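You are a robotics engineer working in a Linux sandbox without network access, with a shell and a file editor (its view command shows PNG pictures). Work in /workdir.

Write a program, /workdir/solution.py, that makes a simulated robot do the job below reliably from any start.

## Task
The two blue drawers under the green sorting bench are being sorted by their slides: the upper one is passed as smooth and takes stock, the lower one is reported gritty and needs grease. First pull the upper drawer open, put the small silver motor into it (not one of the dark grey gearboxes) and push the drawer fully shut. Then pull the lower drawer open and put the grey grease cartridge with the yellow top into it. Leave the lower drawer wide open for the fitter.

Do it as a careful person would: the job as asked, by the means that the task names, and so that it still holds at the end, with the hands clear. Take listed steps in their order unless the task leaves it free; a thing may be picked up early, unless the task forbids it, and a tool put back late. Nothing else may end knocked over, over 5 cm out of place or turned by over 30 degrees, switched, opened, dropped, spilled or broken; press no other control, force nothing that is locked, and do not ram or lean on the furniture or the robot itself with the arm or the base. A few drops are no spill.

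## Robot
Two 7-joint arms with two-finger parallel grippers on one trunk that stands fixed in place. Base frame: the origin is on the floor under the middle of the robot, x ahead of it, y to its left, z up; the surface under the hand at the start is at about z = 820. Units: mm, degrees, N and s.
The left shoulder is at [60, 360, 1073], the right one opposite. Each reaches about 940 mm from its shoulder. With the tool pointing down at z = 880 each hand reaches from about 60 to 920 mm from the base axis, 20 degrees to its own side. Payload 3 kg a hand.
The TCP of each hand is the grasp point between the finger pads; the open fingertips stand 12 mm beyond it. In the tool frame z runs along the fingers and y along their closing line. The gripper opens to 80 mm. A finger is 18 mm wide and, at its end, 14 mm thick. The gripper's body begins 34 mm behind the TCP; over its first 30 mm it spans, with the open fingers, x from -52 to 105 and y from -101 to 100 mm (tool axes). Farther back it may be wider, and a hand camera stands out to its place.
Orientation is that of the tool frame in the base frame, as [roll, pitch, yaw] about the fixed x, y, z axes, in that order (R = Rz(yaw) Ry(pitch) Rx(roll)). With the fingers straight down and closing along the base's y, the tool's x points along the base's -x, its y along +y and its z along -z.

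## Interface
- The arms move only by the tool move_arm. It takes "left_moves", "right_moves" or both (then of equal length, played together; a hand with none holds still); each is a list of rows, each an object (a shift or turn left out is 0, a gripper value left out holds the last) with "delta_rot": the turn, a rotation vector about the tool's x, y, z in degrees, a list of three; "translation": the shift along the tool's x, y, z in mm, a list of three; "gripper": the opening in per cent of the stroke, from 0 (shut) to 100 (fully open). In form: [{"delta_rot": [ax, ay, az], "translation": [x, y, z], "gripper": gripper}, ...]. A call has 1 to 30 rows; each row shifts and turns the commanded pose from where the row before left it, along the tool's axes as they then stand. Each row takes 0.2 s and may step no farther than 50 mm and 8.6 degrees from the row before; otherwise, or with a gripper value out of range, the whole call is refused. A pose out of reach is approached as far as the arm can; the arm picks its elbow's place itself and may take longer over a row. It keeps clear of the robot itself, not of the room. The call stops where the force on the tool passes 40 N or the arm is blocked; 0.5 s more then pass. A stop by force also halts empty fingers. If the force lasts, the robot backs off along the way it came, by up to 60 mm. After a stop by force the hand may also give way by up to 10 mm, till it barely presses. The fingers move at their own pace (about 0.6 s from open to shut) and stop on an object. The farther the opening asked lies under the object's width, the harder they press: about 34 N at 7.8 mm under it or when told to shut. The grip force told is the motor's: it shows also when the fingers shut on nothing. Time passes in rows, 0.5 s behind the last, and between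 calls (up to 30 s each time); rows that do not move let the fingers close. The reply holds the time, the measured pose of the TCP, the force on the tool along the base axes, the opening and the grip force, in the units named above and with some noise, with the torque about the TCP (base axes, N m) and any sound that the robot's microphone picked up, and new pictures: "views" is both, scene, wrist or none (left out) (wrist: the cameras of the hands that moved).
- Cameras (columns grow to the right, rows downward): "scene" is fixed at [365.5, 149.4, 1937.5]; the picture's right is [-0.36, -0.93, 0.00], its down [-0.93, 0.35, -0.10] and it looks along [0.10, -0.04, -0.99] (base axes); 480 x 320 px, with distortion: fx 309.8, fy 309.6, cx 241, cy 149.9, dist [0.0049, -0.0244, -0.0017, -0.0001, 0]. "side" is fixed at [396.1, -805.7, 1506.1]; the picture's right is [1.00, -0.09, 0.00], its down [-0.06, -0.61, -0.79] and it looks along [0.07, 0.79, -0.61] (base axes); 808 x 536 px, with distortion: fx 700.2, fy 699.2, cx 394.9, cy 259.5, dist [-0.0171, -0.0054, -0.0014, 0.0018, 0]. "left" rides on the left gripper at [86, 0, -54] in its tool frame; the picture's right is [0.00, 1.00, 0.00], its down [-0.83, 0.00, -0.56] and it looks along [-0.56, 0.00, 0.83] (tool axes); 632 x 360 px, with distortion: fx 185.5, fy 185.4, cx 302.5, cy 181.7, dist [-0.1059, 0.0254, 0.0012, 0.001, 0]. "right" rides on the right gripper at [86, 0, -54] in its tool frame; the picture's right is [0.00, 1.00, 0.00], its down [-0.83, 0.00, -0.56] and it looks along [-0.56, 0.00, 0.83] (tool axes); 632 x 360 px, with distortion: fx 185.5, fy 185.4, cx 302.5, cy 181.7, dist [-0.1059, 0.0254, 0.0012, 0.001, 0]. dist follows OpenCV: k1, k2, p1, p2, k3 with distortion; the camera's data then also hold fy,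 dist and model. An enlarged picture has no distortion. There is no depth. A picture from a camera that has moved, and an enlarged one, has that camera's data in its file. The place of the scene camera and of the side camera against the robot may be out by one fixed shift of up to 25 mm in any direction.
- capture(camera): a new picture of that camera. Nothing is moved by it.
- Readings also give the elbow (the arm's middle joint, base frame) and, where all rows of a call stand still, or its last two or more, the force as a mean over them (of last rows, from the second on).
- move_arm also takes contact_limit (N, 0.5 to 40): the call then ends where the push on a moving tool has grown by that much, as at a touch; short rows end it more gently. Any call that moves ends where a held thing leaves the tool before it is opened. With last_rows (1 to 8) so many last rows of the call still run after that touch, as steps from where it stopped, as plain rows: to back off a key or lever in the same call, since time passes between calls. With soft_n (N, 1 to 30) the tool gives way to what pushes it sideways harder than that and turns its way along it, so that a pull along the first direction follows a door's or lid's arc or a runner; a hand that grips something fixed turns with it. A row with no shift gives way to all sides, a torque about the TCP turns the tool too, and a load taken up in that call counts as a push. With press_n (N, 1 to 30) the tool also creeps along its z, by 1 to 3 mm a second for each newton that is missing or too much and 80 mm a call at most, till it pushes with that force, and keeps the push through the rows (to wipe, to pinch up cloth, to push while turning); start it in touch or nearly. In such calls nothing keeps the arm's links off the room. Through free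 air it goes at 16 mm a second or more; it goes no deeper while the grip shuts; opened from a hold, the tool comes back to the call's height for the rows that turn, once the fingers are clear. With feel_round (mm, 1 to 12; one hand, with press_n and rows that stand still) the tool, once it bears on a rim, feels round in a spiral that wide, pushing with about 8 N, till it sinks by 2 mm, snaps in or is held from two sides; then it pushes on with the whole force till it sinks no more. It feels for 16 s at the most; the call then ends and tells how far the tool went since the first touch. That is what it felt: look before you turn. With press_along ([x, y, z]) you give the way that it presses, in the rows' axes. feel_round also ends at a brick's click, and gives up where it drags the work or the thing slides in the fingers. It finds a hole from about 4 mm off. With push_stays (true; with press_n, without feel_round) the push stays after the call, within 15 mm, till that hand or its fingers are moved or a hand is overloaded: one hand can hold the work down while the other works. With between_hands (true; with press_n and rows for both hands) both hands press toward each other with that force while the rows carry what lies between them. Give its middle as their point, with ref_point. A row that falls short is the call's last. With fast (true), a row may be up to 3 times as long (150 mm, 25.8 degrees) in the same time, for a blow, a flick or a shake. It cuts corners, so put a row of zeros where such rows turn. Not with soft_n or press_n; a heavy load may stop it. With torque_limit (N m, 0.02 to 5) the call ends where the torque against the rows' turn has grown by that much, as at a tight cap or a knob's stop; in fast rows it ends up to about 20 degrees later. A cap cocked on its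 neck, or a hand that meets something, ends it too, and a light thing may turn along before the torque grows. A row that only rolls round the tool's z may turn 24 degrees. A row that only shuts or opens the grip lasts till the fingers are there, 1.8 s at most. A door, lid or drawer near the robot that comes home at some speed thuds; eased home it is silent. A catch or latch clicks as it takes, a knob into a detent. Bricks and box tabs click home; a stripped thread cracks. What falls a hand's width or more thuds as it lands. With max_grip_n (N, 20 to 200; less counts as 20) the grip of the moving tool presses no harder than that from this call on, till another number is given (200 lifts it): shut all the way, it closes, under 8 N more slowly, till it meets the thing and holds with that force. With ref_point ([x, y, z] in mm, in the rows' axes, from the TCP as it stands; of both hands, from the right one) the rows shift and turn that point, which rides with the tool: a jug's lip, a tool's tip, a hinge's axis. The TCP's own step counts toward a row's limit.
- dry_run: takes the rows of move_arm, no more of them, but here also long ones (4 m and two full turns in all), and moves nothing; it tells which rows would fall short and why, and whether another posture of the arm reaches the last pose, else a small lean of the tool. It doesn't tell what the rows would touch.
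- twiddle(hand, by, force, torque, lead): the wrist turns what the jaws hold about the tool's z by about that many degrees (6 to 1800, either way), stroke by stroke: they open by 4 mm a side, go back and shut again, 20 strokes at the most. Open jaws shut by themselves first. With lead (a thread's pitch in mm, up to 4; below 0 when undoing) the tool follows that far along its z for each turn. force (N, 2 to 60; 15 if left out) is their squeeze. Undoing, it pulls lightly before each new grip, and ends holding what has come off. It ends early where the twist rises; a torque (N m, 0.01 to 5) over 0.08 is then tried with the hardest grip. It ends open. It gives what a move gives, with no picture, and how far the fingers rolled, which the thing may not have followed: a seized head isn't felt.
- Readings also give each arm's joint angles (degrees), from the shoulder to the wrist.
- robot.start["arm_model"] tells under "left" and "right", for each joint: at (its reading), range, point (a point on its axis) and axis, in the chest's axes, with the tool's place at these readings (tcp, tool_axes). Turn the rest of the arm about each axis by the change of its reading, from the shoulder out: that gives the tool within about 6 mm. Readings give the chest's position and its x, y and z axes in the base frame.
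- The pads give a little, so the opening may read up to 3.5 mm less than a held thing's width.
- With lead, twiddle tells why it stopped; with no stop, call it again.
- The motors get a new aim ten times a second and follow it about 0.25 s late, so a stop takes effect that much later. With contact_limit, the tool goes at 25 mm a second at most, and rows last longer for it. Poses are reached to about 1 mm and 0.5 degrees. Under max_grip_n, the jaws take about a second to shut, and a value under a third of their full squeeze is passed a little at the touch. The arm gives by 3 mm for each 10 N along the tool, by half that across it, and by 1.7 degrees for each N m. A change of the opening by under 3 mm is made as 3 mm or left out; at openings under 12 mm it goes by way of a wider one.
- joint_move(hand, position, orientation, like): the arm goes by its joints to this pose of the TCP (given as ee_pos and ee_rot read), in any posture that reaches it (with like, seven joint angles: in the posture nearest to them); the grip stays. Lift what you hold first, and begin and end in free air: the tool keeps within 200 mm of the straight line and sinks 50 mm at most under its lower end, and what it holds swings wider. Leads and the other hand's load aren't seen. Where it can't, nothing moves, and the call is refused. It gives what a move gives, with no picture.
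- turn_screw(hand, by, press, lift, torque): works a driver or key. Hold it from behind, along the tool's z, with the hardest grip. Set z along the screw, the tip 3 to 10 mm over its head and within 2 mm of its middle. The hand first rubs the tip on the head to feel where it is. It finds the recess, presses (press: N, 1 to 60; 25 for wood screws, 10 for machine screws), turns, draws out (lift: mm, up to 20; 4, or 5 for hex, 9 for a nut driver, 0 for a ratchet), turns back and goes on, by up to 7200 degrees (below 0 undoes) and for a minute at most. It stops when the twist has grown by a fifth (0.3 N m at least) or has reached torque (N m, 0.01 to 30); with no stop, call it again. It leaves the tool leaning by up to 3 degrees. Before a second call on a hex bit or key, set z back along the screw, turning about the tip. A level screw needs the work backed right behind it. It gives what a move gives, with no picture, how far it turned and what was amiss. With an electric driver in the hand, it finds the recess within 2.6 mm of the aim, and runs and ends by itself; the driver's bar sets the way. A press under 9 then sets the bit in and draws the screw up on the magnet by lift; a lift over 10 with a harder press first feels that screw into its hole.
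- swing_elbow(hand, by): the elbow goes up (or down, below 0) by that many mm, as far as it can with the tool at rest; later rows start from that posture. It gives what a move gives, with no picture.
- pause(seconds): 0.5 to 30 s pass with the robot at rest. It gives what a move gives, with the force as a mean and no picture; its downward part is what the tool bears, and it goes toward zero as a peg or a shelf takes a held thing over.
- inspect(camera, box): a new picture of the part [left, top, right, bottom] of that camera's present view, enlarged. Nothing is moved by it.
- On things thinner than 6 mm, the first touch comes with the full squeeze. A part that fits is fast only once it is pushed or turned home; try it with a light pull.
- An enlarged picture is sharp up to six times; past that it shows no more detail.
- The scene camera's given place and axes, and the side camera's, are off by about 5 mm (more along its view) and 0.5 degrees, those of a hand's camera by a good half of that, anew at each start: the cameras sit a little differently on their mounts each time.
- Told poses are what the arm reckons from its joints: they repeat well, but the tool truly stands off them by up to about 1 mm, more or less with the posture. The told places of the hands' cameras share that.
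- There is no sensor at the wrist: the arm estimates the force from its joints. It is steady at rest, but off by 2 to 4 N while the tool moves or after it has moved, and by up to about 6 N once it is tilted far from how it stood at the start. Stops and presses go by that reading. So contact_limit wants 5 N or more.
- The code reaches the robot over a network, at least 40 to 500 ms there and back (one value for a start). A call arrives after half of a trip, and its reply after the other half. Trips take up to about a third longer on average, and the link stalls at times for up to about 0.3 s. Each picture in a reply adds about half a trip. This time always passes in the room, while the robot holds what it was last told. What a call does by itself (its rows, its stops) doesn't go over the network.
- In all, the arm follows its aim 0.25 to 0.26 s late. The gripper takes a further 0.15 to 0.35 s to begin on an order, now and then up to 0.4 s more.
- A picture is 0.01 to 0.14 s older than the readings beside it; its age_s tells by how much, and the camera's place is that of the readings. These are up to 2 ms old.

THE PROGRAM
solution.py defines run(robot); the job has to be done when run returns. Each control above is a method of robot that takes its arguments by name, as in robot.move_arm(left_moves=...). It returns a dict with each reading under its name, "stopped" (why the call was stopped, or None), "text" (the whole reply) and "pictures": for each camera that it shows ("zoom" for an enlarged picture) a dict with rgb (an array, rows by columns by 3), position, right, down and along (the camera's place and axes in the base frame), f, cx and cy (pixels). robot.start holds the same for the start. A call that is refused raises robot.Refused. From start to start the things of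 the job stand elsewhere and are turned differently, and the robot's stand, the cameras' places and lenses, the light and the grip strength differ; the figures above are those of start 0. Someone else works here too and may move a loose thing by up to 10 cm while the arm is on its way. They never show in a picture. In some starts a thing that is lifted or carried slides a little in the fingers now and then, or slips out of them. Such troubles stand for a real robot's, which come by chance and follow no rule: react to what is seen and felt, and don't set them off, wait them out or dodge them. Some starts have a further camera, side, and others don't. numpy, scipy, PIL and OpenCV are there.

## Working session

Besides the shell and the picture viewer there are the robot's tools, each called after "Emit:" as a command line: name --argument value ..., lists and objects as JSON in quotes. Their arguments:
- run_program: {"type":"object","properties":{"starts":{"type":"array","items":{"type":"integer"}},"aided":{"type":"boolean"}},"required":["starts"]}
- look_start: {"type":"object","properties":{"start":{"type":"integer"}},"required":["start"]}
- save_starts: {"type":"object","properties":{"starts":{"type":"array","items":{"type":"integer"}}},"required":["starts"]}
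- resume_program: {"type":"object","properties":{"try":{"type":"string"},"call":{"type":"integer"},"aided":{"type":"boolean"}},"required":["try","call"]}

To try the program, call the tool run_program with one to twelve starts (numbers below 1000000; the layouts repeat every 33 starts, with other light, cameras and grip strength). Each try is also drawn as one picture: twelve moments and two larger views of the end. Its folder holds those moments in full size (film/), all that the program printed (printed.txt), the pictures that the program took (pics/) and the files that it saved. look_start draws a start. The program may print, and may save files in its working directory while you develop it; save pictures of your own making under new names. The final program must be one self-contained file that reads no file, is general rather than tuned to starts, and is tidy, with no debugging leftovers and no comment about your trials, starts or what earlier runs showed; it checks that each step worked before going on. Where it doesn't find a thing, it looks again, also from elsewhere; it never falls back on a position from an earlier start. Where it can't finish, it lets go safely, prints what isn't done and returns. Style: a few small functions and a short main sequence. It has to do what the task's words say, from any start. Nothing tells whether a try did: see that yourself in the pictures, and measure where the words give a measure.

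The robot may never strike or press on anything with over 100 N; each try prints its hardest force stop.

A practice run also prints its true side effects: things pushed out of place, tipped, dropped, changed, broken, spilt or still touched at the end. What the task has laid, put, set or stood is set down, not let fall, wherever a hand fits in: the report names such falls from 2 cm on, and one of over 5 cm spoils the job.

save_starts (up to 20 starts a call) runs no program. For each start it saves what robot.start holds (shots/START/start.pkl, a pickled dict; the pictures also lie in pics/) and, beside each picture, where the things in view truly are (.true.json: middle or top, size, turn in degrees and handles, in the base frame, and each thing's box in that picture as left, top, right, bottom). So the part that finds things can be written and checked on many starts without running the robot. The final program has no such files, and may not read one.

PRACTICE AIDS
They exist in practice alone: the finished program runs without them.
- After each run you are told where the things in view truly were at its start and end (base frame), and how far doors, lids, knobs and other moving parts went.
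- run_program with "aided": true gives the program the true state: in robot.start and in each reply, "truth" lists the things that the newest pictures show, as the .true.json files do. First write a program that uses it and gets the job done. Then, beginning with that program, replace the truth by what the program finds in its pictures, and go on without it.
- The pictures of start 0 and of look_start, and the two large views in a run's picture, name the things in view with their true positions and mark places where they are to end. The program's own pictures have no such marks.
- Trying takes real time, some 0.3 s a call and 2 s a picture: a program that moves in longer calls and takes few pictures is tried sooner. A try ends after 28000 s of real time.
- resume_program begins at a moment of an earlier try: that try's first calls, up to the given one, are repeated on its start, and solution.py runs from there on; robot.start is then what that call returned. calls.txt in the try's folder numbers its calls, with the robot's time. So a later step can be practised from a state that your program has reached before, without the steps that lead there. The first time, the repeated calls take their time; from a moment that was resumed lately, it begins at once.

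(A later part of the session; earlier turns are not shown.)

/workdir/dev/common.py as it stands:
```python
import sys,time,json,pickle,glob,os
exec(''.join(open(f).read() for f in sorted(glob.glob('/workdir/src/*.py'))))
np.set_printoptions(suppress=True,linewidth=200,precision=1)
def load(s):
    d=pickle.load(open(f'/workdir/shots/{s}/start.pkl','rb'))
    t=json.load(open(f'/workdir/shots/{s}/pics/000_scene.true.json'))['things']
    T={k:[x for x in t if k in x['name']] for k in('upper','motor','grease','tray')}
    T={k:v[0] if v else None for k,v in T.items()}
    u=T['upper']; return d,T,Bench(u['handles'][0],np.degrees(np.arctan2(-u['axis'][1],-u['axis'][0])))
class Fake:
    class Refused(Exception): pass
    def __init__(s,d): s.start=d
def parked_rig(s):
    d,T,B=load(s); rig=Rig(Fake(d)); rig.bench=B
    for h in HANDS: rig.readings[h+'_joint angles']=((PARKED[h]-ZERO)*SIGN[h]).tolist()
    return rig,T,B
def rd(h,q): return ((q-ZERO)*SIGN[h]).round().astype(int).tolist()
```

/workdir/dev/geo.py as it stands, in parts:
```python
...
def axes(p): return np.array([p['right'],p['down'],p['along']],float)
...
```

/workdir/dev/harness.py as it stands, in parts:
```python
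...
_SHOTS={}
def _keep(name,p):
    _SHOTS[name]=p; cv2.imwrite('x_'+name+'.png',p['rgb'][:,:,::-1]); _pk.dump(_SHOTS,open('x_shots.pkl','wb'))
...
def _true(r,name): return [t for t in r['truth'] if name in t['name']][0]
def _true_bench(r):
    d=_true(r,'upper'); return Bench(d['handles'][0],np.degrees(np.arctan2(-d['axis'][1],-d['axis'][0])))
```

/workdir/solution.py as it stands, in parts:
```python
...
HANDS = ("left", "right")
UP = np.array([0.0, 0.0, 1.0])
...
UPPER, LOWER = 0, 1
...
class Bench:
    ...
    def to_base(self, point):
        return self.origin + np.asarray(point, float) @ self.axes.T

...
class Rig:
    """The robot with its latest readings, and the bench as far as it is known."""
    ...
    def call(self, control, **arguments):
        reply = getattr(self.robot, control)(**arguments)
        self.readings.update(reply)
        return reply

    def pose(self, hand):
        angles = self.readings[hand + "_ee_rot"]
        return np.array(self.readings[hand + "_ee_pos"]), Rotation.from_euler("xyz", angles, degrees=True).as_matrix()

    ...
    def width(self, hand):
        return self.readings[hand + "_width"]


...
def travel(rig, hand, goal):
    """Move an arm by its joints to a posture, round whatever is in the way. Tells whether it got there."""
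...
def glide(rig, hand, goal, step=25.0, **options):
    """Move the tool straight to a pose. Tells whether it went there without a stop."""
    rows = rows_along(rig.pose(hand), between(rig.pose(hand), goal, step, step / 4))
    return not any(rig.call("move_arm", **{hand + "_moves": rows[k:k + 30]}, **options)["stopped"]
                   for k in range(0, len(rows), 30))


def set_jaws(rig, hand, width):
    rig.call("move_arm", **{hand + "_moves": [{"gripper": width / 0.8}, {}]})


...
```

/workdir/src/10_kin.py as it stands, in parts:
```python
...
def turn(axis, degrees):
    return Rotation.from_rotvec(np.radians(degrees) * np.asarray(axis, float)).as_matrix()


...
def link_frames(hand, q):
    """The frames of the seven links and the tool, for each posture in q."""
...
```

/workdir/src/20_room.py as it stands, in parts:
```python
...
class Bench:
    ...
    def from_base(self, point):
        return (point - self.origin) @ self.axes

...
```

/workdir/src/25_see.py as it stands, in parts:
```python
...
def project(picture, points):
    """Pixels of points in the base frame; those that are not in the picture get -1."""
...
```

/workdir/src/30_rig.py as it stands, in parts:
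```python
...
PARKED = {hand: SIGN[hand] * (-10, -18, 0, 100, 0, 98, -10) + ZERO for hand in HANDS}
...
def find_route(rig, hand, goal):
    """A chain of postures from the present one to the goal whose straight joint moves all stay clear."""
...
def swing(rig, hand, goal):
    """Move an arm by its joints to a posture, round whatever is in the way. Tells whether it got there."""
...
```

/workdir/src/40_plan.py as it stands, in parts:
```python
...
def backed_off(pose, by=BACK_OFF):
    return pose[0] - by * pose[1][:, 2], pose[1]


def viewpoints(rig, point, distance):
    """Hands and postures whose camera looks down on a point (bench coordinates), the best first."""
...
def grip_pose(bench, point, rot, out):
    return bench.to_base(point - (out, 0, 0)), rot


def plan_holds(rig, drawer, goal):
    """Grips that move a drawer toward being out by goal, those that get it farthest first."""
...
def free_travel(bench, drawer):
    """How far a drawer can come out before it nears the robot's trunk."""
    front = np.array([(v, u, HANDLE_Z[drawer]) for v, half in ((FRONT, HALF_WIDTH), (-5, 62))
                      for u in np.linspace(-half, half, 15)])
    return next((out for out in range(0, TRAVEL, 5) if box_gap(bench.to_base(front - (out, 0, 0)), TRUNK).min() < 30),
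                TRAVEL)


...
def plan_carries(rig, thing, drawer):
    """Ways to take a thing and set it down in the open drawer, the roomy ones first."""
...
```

View /workdir/start0/pics/000_side.png

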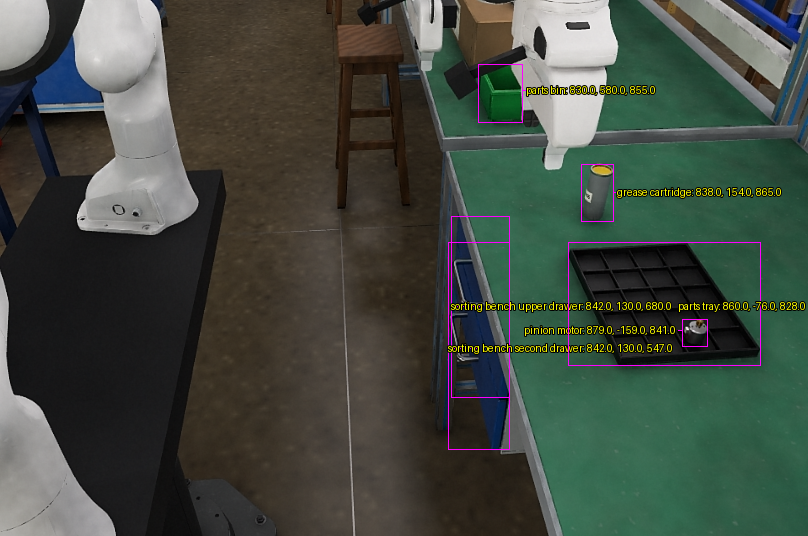

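```bash
cd /workdir; cat shots/0/pics/000_scene.true.json | head -c 5000; echo; ls runs/004_start1 runs/004_start1/pics | head -80; cat > dev/summ2.py <<'E'
exec(open('/workdir/dev/common.py').read())
for s in range(33):
    d,T,B=load(s)
    f=lambda t: None if t is None else B.from_base(np.array(t.get('middle') or t.get('top'))).round().tolist()
    print(s, 'side' in d['pictures'], B.origin[:2], round(B.heading), 'motor',f(T['motor']),'cart',f(T['grease']),'tray',f(T['tray']))
E
python dev/summ2.py
```

```text
{"time_s": 0.0, "things": [{"name": "sorting bench upper drawer", "centre": [842.0, 130.0, 680.0], "handles": [[610.0, 130.0, 704.0]], "moves": "slides", "axis": [-1.0, 0.0, 0.0], "now": 0.0, "shut_open": [0.0, 416.0], "box": [186, 103, 268, 135]}, {"name": "pinion motor", "centre": [879.0, -159.0, 841.0], "size": [29.0, 25.0, 37.0], "yaw": 176.0, "tilt": 0, "foot_top_z": [823.0, 860.0], "box": [264, 21, 272, 31]}, {"name": "sorting bench second drawer", "centre": [842.0, 130.0, 547.0], "handles": [[610.0, 130.0, 570.0]], "moves": "slides", "axis": [-1.0, 0.0, 0.0], "now": 0.0, "shut_open": [0.0, 416.0], "box": [185, 104, 267, 141]}, {"name": "grease cartridge", "centre": [838.0, 154.0, 865.0], "size": [36.0, 35.0, 90.0], "yaw": -98.0, "tilt": 0, "foot_top_z": [820.0, 910.0], "box": [184, 52, 198, 71]}, {"name": "brass pulley", "centre": [763.0, 541.0, 831.0], "size": [20.0, 20.0, 15.0], "yaw": 93.0, "tilt": 0, "foot_top_z": [824.0, 839.0], "box": [96, 119, 102, 124]}, {"name": "brass pulley", "centre": [765.0, 582.0, 831.0], "size": [20.0, 20.0, 15.0], "yaw": 7.0, "tilt": 0, "foot_top_z": [824.0, 839.0], "box": [86, 123, 93, 129]}, {"name": "brass pulley", "centre": [809.0, 541.0, 831.0], "size": [20.0, 20.0, 15.0], "yaw": 13.0, "tilt": 0, "foot_top_z": [824.0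, 839.0], "box": [93, 108, 98, 113]}, {"name": "parts tray", "centre": [860.0, -76.0, 828.0], "size": [238.0, 192.0, 16.0], "yaw": -90.0, "tilt": 0, "foot_top_z": [820.0, 836.0], "box": [210, 5, 283, 74]}, {"name": "brass pulley", "centre": [807.0, 578.0, 831.0], "size": [20.0, 20.0, 15.0], "yaw": -84.0, "tilt": 0, "foot_top_z": [824.0, 839.0], "box": [83, 112, 89, 117]}, {"name": "brass pulley", "centre": [763.0, 620.0, 831.0], "size": [20.0, 20.0, 15.0], "yaw": -157.0, "tilt": 0, "foot_top_z": [824.0, 839.0], "box": [76, 127, 83, 132]}, {"name": "parts bin", "centre": [830.0, 580.0, 855.0], "size": [140.0, 200.0, 70.0], "yaw": -90.0, "tilt": 0, "foot_top_z": [820.0, 890.0], "box": [47, 71, 108, 142]}, {"name": "brass pulley", "centre": [853.0, 540.0, 831.0], "size": [20.0, 20.0, 15.0], "yaw": -135.0, "tilt": 0, "foot_top_z": [824.0, 839.0], "box": [89, 96, 95, 102]}, {"name": "brass pulley", "centre": [806.0, 621.0, 831.0], "size": [20.0, 20.0, 15.0], "yaw": -111.0, "tilt": 0, "foot_top_z": [824.0, 839.0], "box": [72, 116, 79, 122]}, {"name": "brass pulley", "centre": [854.0, 580.0, 831.0], "size": [20.0, 20.0, 15.0], "yaw": 143.0, "tilt": 0, "foot_top_z": [824.0, 839.0], "box": [79, 100, 85, 106]}, {"name": "brass pulley", "centre": [895.0, 539.0, 831.0], "size": [20.0, 20.0, 15.0], "yaw": 52.0, "tilt": 0, "foot_top_z": [824.0, 839.0], "box": [86, 86, 91, 92]}]}
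runs/004_start1:
calls.txt
film
film.png
pics
printed.txt
solution.py
x_grip0.png
x_grip1.png
x_gripside0.png
x_gripside1.png
x_in0.png
x_in1.png
x_inb0.png
x_inb1.png
x_inbz0.png
x_inbz1.png
x_inz0.png
x_inz1.png
x_open0.png
x_open1.png
x_opensc0.png
x_opensc1.png
x_openz0.png
x_openz1.png
x_pre0.png
x_pre1.png
x_shots.pkl

runs/004_start1/pics:
000_left.json
000_left.png
000_right.json
000_right.png
000_scene.json
000_scene.png
000_side.json
000_side.png
006_right.json
006_right.png
010_right.json
010_right.png
011_side.json
011_side.png
020_side.json
020_side.png
021_scene.json
021_scene.png
022_zoom.json
022_zoom.png
026_left.json
026_left.png
027_zoom.json
027_zoom.png
030_left.json
030_left.png
031_zoom.json
031_zoom.png
046_right.json
046_right.png
050_right.json
050_right.png
051_side.json
051_side.png
065_side.json
065_side.png
066_scene.json
066_scene.png
067_zoom.json
067_zoom.png
072_left.json
072_left.png
073_zoom.json
073_zoom.png
075_left.json
075_left.png
076_zoom.json
076_zoom.pngTraceback (most recent call last):
  File "/workdir/dev/summ2.py", line 5, in <module>
    print(s, 'side' in d['pictures'], B.origin[:2], round(B.heading), 'motor',f(T['motor']),'cart',f(T['grease']),'tray',f(T['tray']))
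                                                                              ~^^^^^^^^^^^^
  File "/workdir/dev/summ2.py", line 4, in <lambda>
    f=lambda t: None if t is None else B.from_base(np.array(t.get('middle') or t.get('top'))).round().tolist()
                                       ~~~~~~~~~~~^^^^^^^^^^^^^^^^^^^^^^^^^^^^^^^^^^^^^^^^^^^
  File "<string>", line 197, in from_base
TypeError: unsupported operand type(s) for -: 'NoneType' and 'float'
```

```bash
cd /workdir; cat > dev/summ2.py <<'E'
exec(open('/workdir/dev/common.py').read())
for s in range(33):
    d,T,B=load(s)
    f=lambda t: None if t is None else B.from_base(np.array(t.get('centre'))).round().astype(int).tolist()
    print(s, 'S' if 'side' in d['pictures'] else '-', B.origin[:2], round(B.heading), 'motor',f(T['motor']),'cart',f(T['grease']),'tray',f(T['tray']), T['tray'] and round(T['tray']['yaw']-B.heading), 'myaw', T['motor'] and round(T['motor']['yaw']-B.heading))
E
python dev/summ2.py; ls shots/3/pics; python - <<'E'
import json,glob
names=set()
for s in range(33):
    for f in glob.glob(f'/workdir/shots/{s}/pics/*.true.json'):
        for t in json.load(open(f))['things']: names.add(t['name'])
print(names)
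E
```

```text
0 S [610. 130.] 0 motor [269, -289, 841] cart [228, 24, 865] tray [250, -206, 828] -90 myaw 176
1 S [622.  99.] 45 motor [124, -221, 841] cart [284, 177, 865] tray None None myaw -194
2 S [610.  30.] 0 motor [120, -221, 841] cart [275, 83, 865] tray [192, -130, 828] -90 myaw 166
3 S [622. -42.] 45 motor [274, -103, 841] cart [276, 191, 865] tray [250, -54, 828] -90 myaw -102
4 S [552.  28.] 45 motor [289, -179, 841] cart [259, 30, 865] tray [320, -129, 828] -90 myaw 96
5 S [552. 240.] 45 motor [283, -221, 841] cart [27, 31, 865] tray None None myaw -194
6 S [693.  28.] 45 motor [274, -32, 841] cart [286, 163, 865] tray None None myaw 48
7 S [610.  30.] 0 motor [267, -218, 841] cart [265, 207, 865] tray [291, -130, 828] -90 myaw -33
8 S [622.  28.] 45 motor [186, -43, 841] cart [85, 150, 865] tray [250, -84, 828] -90 myaw -214
9 S [728. 205.] 45 motor [128, -125, 841] cart [198, 49, 865] tray None None myaw 6
10 S [622.  99.] 45 motor [115, -138, 841] cart [76, 182, 865] tray None None myaw -169
11 S [658. 134.] 45 motor [269, -126, 841] cart [273, 218, 865] tray None None myaw 88
12 S [622.  99.] 45 motor [223, -161, 841] cart [273, 116, 865] tray None None myaw -82
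13 S [622.  99.] 45 motor [119, -185, 841] cart [30, 206, 865] tray None None myaw -174
14 S [622. 170.] 45 motor [238, -231, 841] cart [220, 129, 865] tray None None myaw -100
15 S [552.  28.] 45 motor [272, -128, 841] cart [230, 39, 865] tray [299, -129, 828] -90 myaw 120
16 S [693.  99.] 45 motor [266, -72, 841] cart [219, 174, 865] tray None None myaw -194
17 S [523. -57.] -45 motor [443, -230, 841] cart [129, 45, 865] tray [373, -129, 828] -90 myaw 13
18 S [622. 240.] 45 motor [231, -221, 841] cart [379, 88, 865] tray None None myaw -194
19 S [552. 240.] 45 motor [288, -226, 841] cart [200, 180, 865] tray [310, -129, 828] -90 myaw 64
20 S [622.  28.] 45 motor [230, -95, 841] cart [218, 230, 865] tray [250, -98, 828] -90 myaw 2
21 S [552.  28.] 45 motor [223, -61, 841] cart [40, 194, 865] tray [250, -64, 828] -90 myaw -187
22 S [622. 170.] 45 motor [230, -217, 841] cart [40, 86, 865] tray [153, -130, 828] -90 myaw 103
23 S [552. 170.] 45 motor [178, -204, 841] cart [47, 138, 865] tray None None myaw 9
24 S [622. 170.] 45 motor [139, -89, 841] cart [63, 22, 865] tray None None myaw 39
25 S [622. 170.] 45 motor [197, -177, 841] cart [153, 83, 865] tray None None myaw 30
26 S [658. 205.] 45 motor [180, -33, 841] cart [175, 122, 865] tray None None myaw -49
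27 S [587.  64.] 45 motor [144, -33, 841] cart [155, 186, 865] tray [164, -130, 828] -90 myaw -136
28 S [693. 170.] 45 motor [257, -125, 841] cart [340, 162, 865] tray None None myaw -1
29 S [622. 170.] 45 motor [162, -182, 841] cart [118, 237, 865] tray [186, -131, 828] -90 myaw 106
30 S [622. -43.] 45 motor [280, 27, 841] cart [43, 74, 865] tray [250, -24, 828] -90 myaw -182
31 S [622. 240.] 45 motor [161, -217, 841] cart [59, 108, 865] tray None None myaw 46
32 S [552.  99.] 45 motor [322, -182, 841] cart [362, 93, 865] tray None None myaw -141
000_left.json
000_left.png
000_left.true.json
000_right.json
000_right.png
000_right.true.json
000_scene.json
000_scene.png
000_scene.true.json
000_side.json
000_side.png
000_side.true.json
{'grease cartridge', 'sorting bench upper drawer', 'sorting bench second drawer', 'parts tray', 'pinion motor', 'brass pulley', 'parts bin'}
```

```bash
cd /workdir; cat > dev/f3.py <<'E'
exec(open('/workdir/dev/common.py').read())
for s in (map(int,sys.argv[1:]) if len(sys.argv)>1 else range(33)):
    rig,T,B=parked_rig(s); t=time.time()
    m=B.from_base(np.array(T['motor']['centre'])); c=B.from_base(np.array(T['grease']['centre']))
    line=f'{s:2d}'
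    B.out=[min(340,free_travel(B,0)),0]
    B.loose={'c':((c[0]-25,c[1]-25,820),(c[0]+25,c[1]+25,915))}
    for name,thing,dr in (('motor',Sighting(np.array([m[0],m[1],838.]),823,25,None),0),('cart',Sighting(np.array([c[0],c[1],880.]),820,35,None),1)):
        if dr: B.out=[0,min(410,free_travel(B,1))]; B.loose={}
        t=time.time(); V=viewpoints(rig,np.array([*thing.grip[:2],850]),330); tv=time.time()-t
        v=V[0]; F=link_frames(v[0],v[1])[0,7]
        sight=F[:3,:3]@turn((0,1,0),-18)[:,2]
        line+=f' | {name} view {v[0][0]} lean {np.degrees(np.arccos(-sight[2])):.0f} ({len(V)}) {tv:.1f}s'
        t=time.time(); C=next(plan_carries(rig,thing,dr),None)
        if C is None: line+=' NONE'; continue
        R=C.grasp[1]; line+=f" {C.hand[0]} tilt {np.degrees(np.arccos(-R[2,2])):.0f} place {B.from_base(C.place[0]).round()} lift {C.way[0][0][2]-C.grasp[0][2]:.0f} {time.time()-t:.1f}s {'' if find_route(rig,C.hand,C.posture) else 'NOROUTE'}"
    print(line,flush=True)
E
(OMP_NUM_THREADS=1 timeout 550 python dev/f3.py $(seq 0 16) > /tmp/a.txt 2>&1 &  OMP_NUM_THREADS=1 timeout 550 python dev/f3.py $(seq 17 32) > /tmp/b.txt 2>&1; wait); cat /tmp/a.txt /tmp/b.txt
```

```text
/workdir/dev/f3.py:13: RuntimeWarning: invalid value encountered in arccos
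  line+=f' | {name} view {v[0][0]} lean {np.degrees(np.arccos(-sight[2])):.0f} ({len(V)}) {tv:.1f}s'
 0 | motor view r lean nan (31) 0.3s r tilt 12 place [-146.    0.  677.] lift 45 0.4s  | cart view l lean 0 (38) 0.3s l tilt 12 place [-180.    0.  588.] lift 45 0.5s 
 1 | motor view l lean 0 (34) 0.3s l tilt 22 place [-145.   -0.  677.] lift 45 0.5s  | cart view l lean nan (39) 0.4s l tilt 0 place [-180.    0.  586.] lift 45 0.9s 
 2 | motor view r lean 0 (48) 0.4s r tilt 0 place [-146.    0.  675.] lift 45 0.6s  | cart view l lean 0 (33) 0.2s l tilt 22 place [-180.    0.  589.] lift 45 0.5s 
 3 | motor view l lean 0 (31) 0.2s l tilt 22 place [-145.   -0.  677.] lift 45 0.4s  | cart view l lean 0 (49) 0.4s l tilt 0 place [-180.    0.  586.] lift 45 0.9s 
 4 | motor view l lean nan (33) 0.3s l tilt 22 place [-145.   -0.  677.] lift 45 0.7s  | cart view l lean nan (46) 0.4s l tilt 0 place [-180.    0.  586.] lift 45 0.7s 
 5 | motor view l lean nan (26) 0.2s l tilt 22 place [-145.   -0.  677.] lift 120 1.0s  | cart view l lean 0 (53) 0.4s l tilt 0 place [-180.    0.  586.] lift 45 0.9s 
/workdir/dev/f3.py:16: RuntimeWarning: invalid value encountered in arccos
  R=C.grasp[1]; line+=f" {C.hand[0]} tilt {np.degrees(np.arccos(-R[2,2])):.0f} place {B.from_base(C.place[0]).round()} lift {C.way[0][0][2]-C.grasp[0][2]:.0f} {time.time()-t:.1f}s {'' if find_route(rig,C.hand,C.posture) else 'NOROUTE'}"
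 6 | motor view l lean nan (27) 0.2s l tilt 22 place [-145.   -0.  677.] lift 45 0.5s  | cart view l lean 0 (37) 0.3s l tilt nan place [-180.   -0.  586.] lift 45 0.6s 
 7 | motor view r lean nan (31) 0.3s r tilt 12 place [-146.    0.  677.] lift 45 0.5s  | cart view l lean 0 (31) 0.3s l tilt 12 place [-180.    0.  588.] lift 45 0.5s 
 8 | motor view l lean 0 (43) 0.4s l tilt 0 place [-145.   -0.  675.] lift 45 0.4s  | cart view l lean nan (58) 0.5s l tilt 0 place [-180.    0.  586.] lift 45 0.8s 
 9 | motor view l lean 0 (27) 0.2s l tilt 22 place [-145.   -0.  677.] lift 45 0.5s  | cart view l lean 0 (28) 0.3s l tilt 0 place [-180.   -0.  586.] lift 45 0.4s 
10 | motor view l lean 0 (43) 0.4s l tilt 0 place [-145.   -0.  675.] lift 45 0.3s  | cart view l lean nan (53) 0.4s l tilt 0 place [-180.    0.  586.] lift 45 1.0s 
11 | motor view l lean nan (21) 0.2s l tilt 28 place [-145.   -0.  678.] lift 45 0.7s  | cart view l lean 0 (35) 0.3s l tilt 0 place [-180.   -0.  586.] lift 45 0.8s 
12 | motor view l lean 0 (28) 0.2s l tilt 22 place [-145.   -0.  677.] lift 45 0.6s  | cart view l lean 0 (38) 0.3s l tilt 0 place [-180.    0.  586.] lift 45 0.7s 
13 | motor view l lean nan (39) 0.3s l tilt 12 place [-145.   -0.  677.] lift 45 0.4s  | cart view l lean 0 (51) 0.4s l tilt 0 place [-180.    0.  586.] lift 45 0.9s 
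14 | motor view l lean 12 (23) 0.2s l tilt 45 place [-146. -115.  678.] lift 45 3.0s  | cart view l lean 0 (40) 0.3s l tilt 0 place [-180.    0.  586.] lift 45 0.8s 
15 | motor view l lean 0 (39) 0.3s l tilt 12 place [-145.   -0.  677.] lift 45 0.6s  | cart view l lean 0 (53) 0.4s l tilt 0 place [-180.    0.  586.] lift 45 0.8s 
16 | motor view l lean nan (21) 0.2s l tilt 28 place [-145.   -0.  678.] lift 45 0.7s  | cart view l lean 0 (38) 0.3s l tilt 0 place [-180.   -0.  586.] lift 45 0.7s 
17 | motor view r lean 0 (31) 0.3s r tilt 0 place [-130.   -0.  675.] lift 45 0.9s  | cart view r lean 0 (59) 0.5s l tilt 0 place [-180.   -0.  586.] lift 45 0.4s 
/workdir/dev/f3.py:13: RuntimeWarning: invalid value encountered in arccos
  line+=f' | {name} view {v[0][0]} lean {np.degrees(np.arccos(-sight[2])):.0f} ({len(V)}) {tv:.1f}s'
18 | motor view l lean 0 (21) 0.2s l tilt 28 place [-146.  -60.  678.] lift 45 1.3s  | cart view l lean nan (24) 0.2s l tilt 0 place [-180.    0.  586.] lift 45 0.4s 
19 | motor view l lean 0 (25) 0.2s l tilt 22 place [-145.   -0.  677.] lift 45 0.6s  | cart view l lean nan (40) 0.3s l tilt 0 place [-180.    0.  586.] lift 45 1.2s 
20 | motor view l lean nan (38) 0.3s l tilt 12 place [-145.   -0.  677.] lift 45 0.5s  | cart view l lean 0 (49) 0.4s l tilt 0 place [-180.    0.  586.] lift 45 1.1s 
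21 | motor view l lean nan (51) 0.4s l tilt 0 place [-145.   -0.  675.] lift 45 0.5s  | cart view l lean nan (53) 0.4s l tilt 0 place [-180.    0.  586.] lift 45 1.1s 
22 | motor view l lean 0 (24) 0.2s l tilt 33 place [-145.   -0.  678.] lift 45 0.8s  | cart view l lean 0 (55) 0.4s l tilt 0 place [-180.    0.  586.] lift 45 1.0s 
23 | motor view l lean 0 (40) 0.4s l tilt 0 place [-145.   -0.  675.] lift 45 0.4s  | cart view l lean 0 (49) 0.4s l tilt 0 place [-180.    0.  586.] lift 45 1.0s 
24 | motor view l lean 0 (44) 0.4s l tilt 0 place [-145.   -0.  675.] lift 120 0.6s  | cart view l lean 0 (53) 0.5s l tilt 0 place [-180.    0.  586.] lift 45 0.8s 
25 | motor view l lean nan (31) 0.3s l tilt 12 place [-146.  -60.  677.] lift 45 0.7s  | cart view l lean 0 (47) 0.4s l tilt 0 place [-180.    0.  586.] lift 45 0.8s 
26 | motor view l lean 0 (36) 0.3s l tilt 0 place [-145.   -0.  675.] lift 45 0.5s  | cart view l lean 0 (39) 0.4s l tilt 0 place [-180.   -0.  586.] lift 45 0.8s 
27 | motor view l lean 0 (52) 0.5s l tilt 0 place [-145.   -0.  675.] lift 45 0.6s  | cart view l lean 0 (51) 0.4s l tilt 0 place [-180.    0.  586.] lift 45 1.0s 
28 | motor view l lean 12 (19) 0.2s l tilt 41 place [-146.  -60.  678.] lift 45 2.4s  | cart view l lean 0 (24) 0.2s l tilt 0 place [-180.   -0.  586.] lift 45 0.4s 
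29 | motor view l lean nan (37) 0.3s l tilt 12 place [-145.   -0.  677.] lift 45 0.4s  | cart view l lean 0 (44) 0.3s l tilt 0 place [-180.    0.  586.] lift 45 1.0s 
/workdir/dev/f3.py:16: RuntimeWarning: invalid value encountered in arccos
  R=C.grasp[1]; line+=f" {C.hand[0]} tilt {np.degrees(np.arccos(-R[2,2])):.0f} place {B.from_base(C.place[0]).round()} lift {C.way[0][0][2]-C.grasp[0][2]:.0f} {time.time()-t:.1f}s {'' if find_route(rig,C.hand,C.posture) else 'NOROUTE'}"
30 | motor view l lean 0 (42) 0.3s l tilt 0 place [-145.   -0.  675.] lift 120 0.6s  | cart view l lean nan (60) 0.5s l tilt nan place [-180.    0.  586.] lift 45 0.5s 
31 | motor view l lean nan (30) 0.2s l tilt 22 place [-145.   -0.  677.] lift 45 6.2s  | cart view l lean 0 (49) 0.4s l tilt 0 place [-180.    0.  586.] lift 45 1.0s 
32 | motor view l lean 0 (27) 0.2s l tilt 22 place [-145.   -0.  677.] lift 45 0.6s  | cart view l lean 0 (36) 0.3s l tilt 0 place [-180.    0.  586.] lift 45 0.8s 
```

```bash
cd /workdir; cat > src/50_look.py <<'E'

# ---------------------------------------------------------------- looking

def snapshot(rig, hand):
    return rig.call("capture", camera=hand)["pictures"][hand]


def close_up(rig, hand, picture, point, radius):
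    """An enlarged picture of what lies within a radius of a point (bench coordinates), or None if out of view."""
    target = rig.bench.to_base(point)
    pixel = project(picture, target)
    if pixel[0] < 0:
        return None
    size = np.array(picture["rgb"].shape[1::-1])
    half = radius * picture["f"] / ((target - picture["position"]) @ picture["along"])
    half = size * np.clip(half / size[1], 1 / 12, 1 / 2)
    middle = np.clip(pixel, half, size - half)
    box = np.r_[middle - half, middle + half].round().astype(int).tolist()
    return rig.call("inspect", camera=hand, box=box)["pictures"]["zoom"]


def look_down(rig, point, distance):
    """Bring a hand's camera over a point (bench coordinates). Gives the hand, or None."""
    return next((hand for hand, q in viewpoints(rig, point, distance)[:6] if travel(rig, hand, q)), None)
E
cat > src/60_drawers.py <<'E'

# ---------------------------------------------------------------- the drawers

GIVE = 8  # sideways force at which the hand gives way to a drawer


def take_hold(rig, drawer, hold):
    """Close the fingers on a drawer's handle or wall. Tells whether they hold it."""
    hand, grip = hold.hand, grip_pose(rig.bench, hold.point, hold.rot, rig.bench.out[drawer])
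    if not (glide(rig, hand, backed_off(grip)) and glide(rig, hand, grip, 10, contact_limit=12)):
        return False
    rig.call("move_arm", **{hand + "_moves": [{"gripper": 0}] + [{}] * 5}, soft_n=GIVE)
    return holds_drawer(rig, hold)


def holds_drawer(rig, hold):
    least, most = (6, 15) if hold.on_handle else (0.8, 8)
    return least < rig.width(hold.hand) < most


def shift_drawer(rig, drawer, hand, goal, step, **options):
    """Move a held drawer along its runners until it is out by goal. Gives why it stopped short, if it did."""
    bench, (start, rot) = rig.bench, rig.pose(hand)
    way = bench.out[drawer] - goal
    shares = np.sin(np.linspace(0, np.pi, min(int(abs(way) / step * 1.6) + 2, 30) + 2)[1:-1])
    rows = [{"translation": (rot.T @ bench.axes[:, 0] * way * share / shares.sum()).tolist()} for share in shares]
    reply = rig.call("move_arm", **{hand + "_moves": rows}, **options)
    bench.out[drawer] -= (rig.pose(hand)[0] - start) @ bench.axes[:, 0]
    return reply["stopped"]


def let_go(rig, hand, width):
    """Open the fingers and draw them back."""
    set_jaws(rig, hand, width)
    glide(rig, hand, backed_off(rig.pose(hand), 45), 12)
E
cat > dev/x3.py <<'E'
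def _truth(rig,name):
    for cam in ('scene','side','left','right'):
        pass
def run(robot):
    rig=Rig(robot); b=rig.bench=_true_bench(robot.start)
    T={k:_true(robot.start,k) for k in ('motor','grease')}
    def at(k):
        for t in rig.readings.get('truth',[]):
            if k in t['name']: T[k]=t
        return b.from_base(np.array(T[k]['centre']))
    def shots(tag,hand,*keys):
        p=snapshot(rig,hand); [at(k) for k in keys]; p['truth']=dict(T); _keep(tag,p)
        for k in keys:
            z=close_up(rig,hand,p,at(k),50)
            if z: z['truth']=dict(T); _keep(tag+'_'+k,z)
    def slide(dr,goal,enough):
        for k in range(4):
            if abs(b.out[dr]-goal)<enough: break
            for hold in plan_holds(rig,dr,goal)[:6]:
                set_jaws(rig,hold.hand,40)
                if travel(rig,hold.hand,hold.posture): break
            print('HOLD',hold.hand,hold.on_handle,hold.until,(hold.rot[:,2]@b.axes).round(2))
            ok=take_hold(rig,dr,hold); print('held',ok)
            if ok:
                shift_drawer(rig,dr,hold.hand,hold.until+(6 if hold.until==0 else 0),12,soft_n=GIVE)
                if hold.until==0:
                    shift_drawer(rig,dr,hold.hand,-12,1.2,contact_limit=12); print('shut at',b.out[dr]); b.out[dr]=0
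            print('out',b.out)
            let_go(rig,hold.hand,40)
    def stow(k,dr,gz,base,w):
        c=at(k); h=look_down(rig,(*c[:2],850),330); shots('over_'+k,h,k); c=at(k)
        thing=Sighting(np.array([c[0],c[1],gz]),base,w,None)
        for C in plan_carries(rig,thing,dr):
            set_jaws(rig,C.hand,w+30)
            if travel(rig,C.hand,C.posture): break
        h=C.hand; glide(rig,h,backed_off(C.grasp)); shots('pre_'+k,h,k); print('moved',at(k)-c)
        glide(rig,h,backed_off(C.grasp,15),10,contact_limit=8); glide(rig,h,C.grasp,3,contact_limit=8); set_jaws(rig,h,0)
        shots('grip_'+k,h,k)
        for p in C.way: glide(rig,h,p,20)
        shots('held_'+k,h,k)
        glide(rig,h,(C.place[0]+25*UP,C.place[1]),20); glide(rig,h,(C.place[0]-8*UP,C.place[1]),2,contact_limit=6)
        let_go(rig,h,w+25); shots('set_'+k,h,k)
        glide(rig,h,C.way[-1]); c=at(k); h=look_down(rig,c,380); shots('in_'+k,h,k)
    h=look_down(rig,(0,0,800),330); _keep('handle',snapshot(rig,h)); _keep('handlez',close_up(rig,h,_SHOTS['handle'],(0,0,704),110))
    h=look_down(rig,(200,0,850),400); shots('all',h,'motor','grease')
    c=at('grease'); b.loose={'c':((c[0]-30,c[1]-30,820),(c[0]+30,c[1]+30,935))}
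    slide(UPPER,min(340,free_travel(b,UPPER)),45)
    stow('motor',UPPER,838,823,25)
    slide(UPPER,0,1)
    slide(LOWER,min(408,free_travel(b,LOWER)),15)
    b.loose={}
    stow('grease',LOWER,880,820,35)
    for h in HANDS: swing(rig,h,PARKED[h])
E
cat src/*.py dev/harness.py dev/x3.py > solution.py; python -c "import solution"
```

```text
(no output)
```

Emit:
run_program --starts '[0]' --aided true

```text
start 0: the program ran to its end; ended at 339 s after 172 calls; force stops 0; side effects: none; picture: runs/005_start0/film.png
truly, at the start (base frame, mm): sorting bench upper drawer middle [842.0, 130.0, 680.0], slid to 0.0 (shut 0.0, open 416.0); pinion motor middle [879.0, -159.0, 841.0], turned 176.0 degrees; sorting bench second drawer middle [842.0, 130.0, 547.0], slid to 0.0 (shut 0.0, open 416.0); grease cartridge middle [838.0, 154.0, 865.0], turned -98.0 degrees; brass pulley middle [763.0, 541.0, 831.0], turned 93.0 degrees; brass pulley middle [765.0, 582.0, 831.0], turned 7.0 degrees; brass pulley middle [809.0, 541.0, 831.0], turned 13.0 degrees; parts tray middle [860.0, -76.0, 828.0], turned -90.0 degrees; brass pulley middle [807.0, 578.0, 831.0], turned -84.0 degrees; brass pulley middle [763.0, 620.0, 831.0], turned -157.0 degrees; parts bin middle [830.0, 580.0, 855.0], turned -90.0 degrees; brass pulley middle [853.0, 540.0, 831.0], turned -135.0 degrees; brass pulley middle [806.0, 621.0, 831.0], turned -111.0 degrees; brass pulley middle [854.0, 580.0, 831.0], turned 143.0 degrees; brass pulley middle [895.0, 539.0, 831.0], turned 52.0 degrees
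truly, at the end (base frame, mm): sorting bench upper drawer middle [842.0, 130.0, 680.0], slid to 0.0 (shut 0.0, open 416.0); pinion motor middle [802.0, 131.0, 665.0], turned -147.0 degrees; sorting bench second drawer middle [437.0, 130.0, 547.0], slid to 404.9 (shut 0.0, open 416.0); grease cartridge middle [432.0, 129.0, 559.0], turned -114.0 degrees; sorting bench second drawer floor top [515.0, 130.0, 514.0], turned -90.0 degrees
truly, parts that move: sorting bench upper drawer slides from 0 (shut) to 416 (open) mm: 0 at the start, 0 to 333.8 on the way, 0 at the end; sorting bench second drawer slides from 0 (shut) to 416 (open) mm: 0 at the start, 0 to 404.9 on the way, 404.9 at the end
.4, -8.1, 1102.1] F[0, 1, 1] w64.9 g0.0 q[24, 33, -4, 71, -13, 66, -124]
   287.6 joint l b[170.9, -16.0, 999.7] F[0, 0, 1] w64.9 g0.1 q[12, 42, 14, 70, -27, 66, -87] dq 0.5
   289.3 joint l b[170.6, -20.9, 936.8] F[0, 1, 1] w64.9 g0.0 q[2, 50, 32, 69, -39, 68, -50] dq 1.7
   291.1 joint l b[182.7, -12.9, 920.9] F[1, 0, 1] w64.9 g0.1 q[-12, 61, 54, 68, -57, 70, -11] dq 2.5
   292.8 joint l b[215.6, 27.7, 951.8] F[0, 0, 1] w64.9 g0.1 q[-24, 71, 73, 68, -71, 72, 26] dq 2.9
   293.7 move_ l b[215.7, 25.8, 952.7] F[0, 0, 1] w64.9 g0.1 q[-23, 71, 73, 66, -70, 72, 25]
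moved [0. 0. 0.]
   296.8 move_ l b[224.9, 25.3, 908.7] F[2, 0, 2] w64.9 g0.0 q[-21, 74, 70, 64, -71, 68, 25]
   298.7 move_ l b[228.6, 24.2, 893.2] F[1, 0, 2] w64.9 g0.0 q[-20, 75, 68, 63, -72, 67, 24]
   300.7 move_ l b[228.6, 24.3, 893.2] F[1, 0, 2] w35.8 g34.1 q[-20, 75, 68, 63, -72, 67, 24]
   302.6 move_ l b[228.5, 24.0, 938.8] F[0, 0, 0] w35.8 g33.9 q[-20, 73, 71, 62, -71, 71, 24]
   304.9 move_ l b[69.4, 23.5, 939.3] F[0, -1, 1] w35.8 g33.9 q[-46, 63, 80, 108, -73, 63, 36]
   308.1 move_ l b[-178.1, 0.4, 938.2] F[0, 0, 1] w35.8 g34.3 q[-70, 58, 98, 149, -76, 59, 50]
   312.9 move_ l b[-176.9, 0.3, 613.7] F[0, 0, 0] w35.8 g33.5 q[-40, 79, 47, 128, -125, 45, 70]
   316.7 move_ l b[-177.4, -0.4, 587.1] F[0, 0, 2] w35.8 g34.2 q[-39, 83, 46, 125, -128, 45, 70] stopped in row 16 (left hand): the force on the tool changed by as much as was asked; the commanded pose now lies on the row's line, as far along as the tool got
   318.2 move_ l b[-177.4, -0.4, 587.0] F[0, 0, 2] w59.8 g0.1 q[-39, 83, 46, 125, -128, 45, 70]
   319.7 move_ l b[-185.6, 5.4, 630.3] F[0, 0, 1] w59.8 g0.0 q[-42, 77, 48, 132, -125, 46, 71]
   323.6 move_ l b[-176.7, 0.0, 938.6] F[0, 0, 1] w59.8 g0.0 q[-70, 56, 98, 149, -75, 57, 49]
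   326.0 joint l b[-126.0, 170.4, 857.4] F[0, -1, 0] w59.8 g0.0 q[-48, 29, 63, 133, -48, 69, 28] dq 2.5
   328.0 joint l b[-68.0, 290.2, 1031.5] F[2, 0, 0] w59.8 g0.0 q[-29, 7, 32, 116, -25, 84, 9] dq 1.1
   329.7 joint l b[-119.9, 306.0, 1327.8] F[2, 0, 0] w59.8 g0.1 q[-10, -18, 0, 100, 0, 98, -10] dq 0.3
   331.6 joint r b[4.6, -257.8, 1129.2] F[1, 0, 0] w40.0 g0.0 q[21, 13, 4, 92, -9, 83, -19] dq 0.8
   334.1 joint r b[-186.3, 63.8, 861.0] F[1, 0, 2] w40.0 g0.0 q[53, 43, 9, 85, -18, 68, -29] dq 0.8
   337.2 joint r b[3.8, -258.8, 1129.7] F[2, 0, 1] w40.0 g0.0 q[22, 12, 4, 93, -9, 83, -20] dq 0.7
   339.1 joint r b[-119.7, -565.9, 1327.5] F[1, 0, 1] w40.0 g0.1 q[-9, -18, -1, 100, 0, 98, -10] dq 1.0
```

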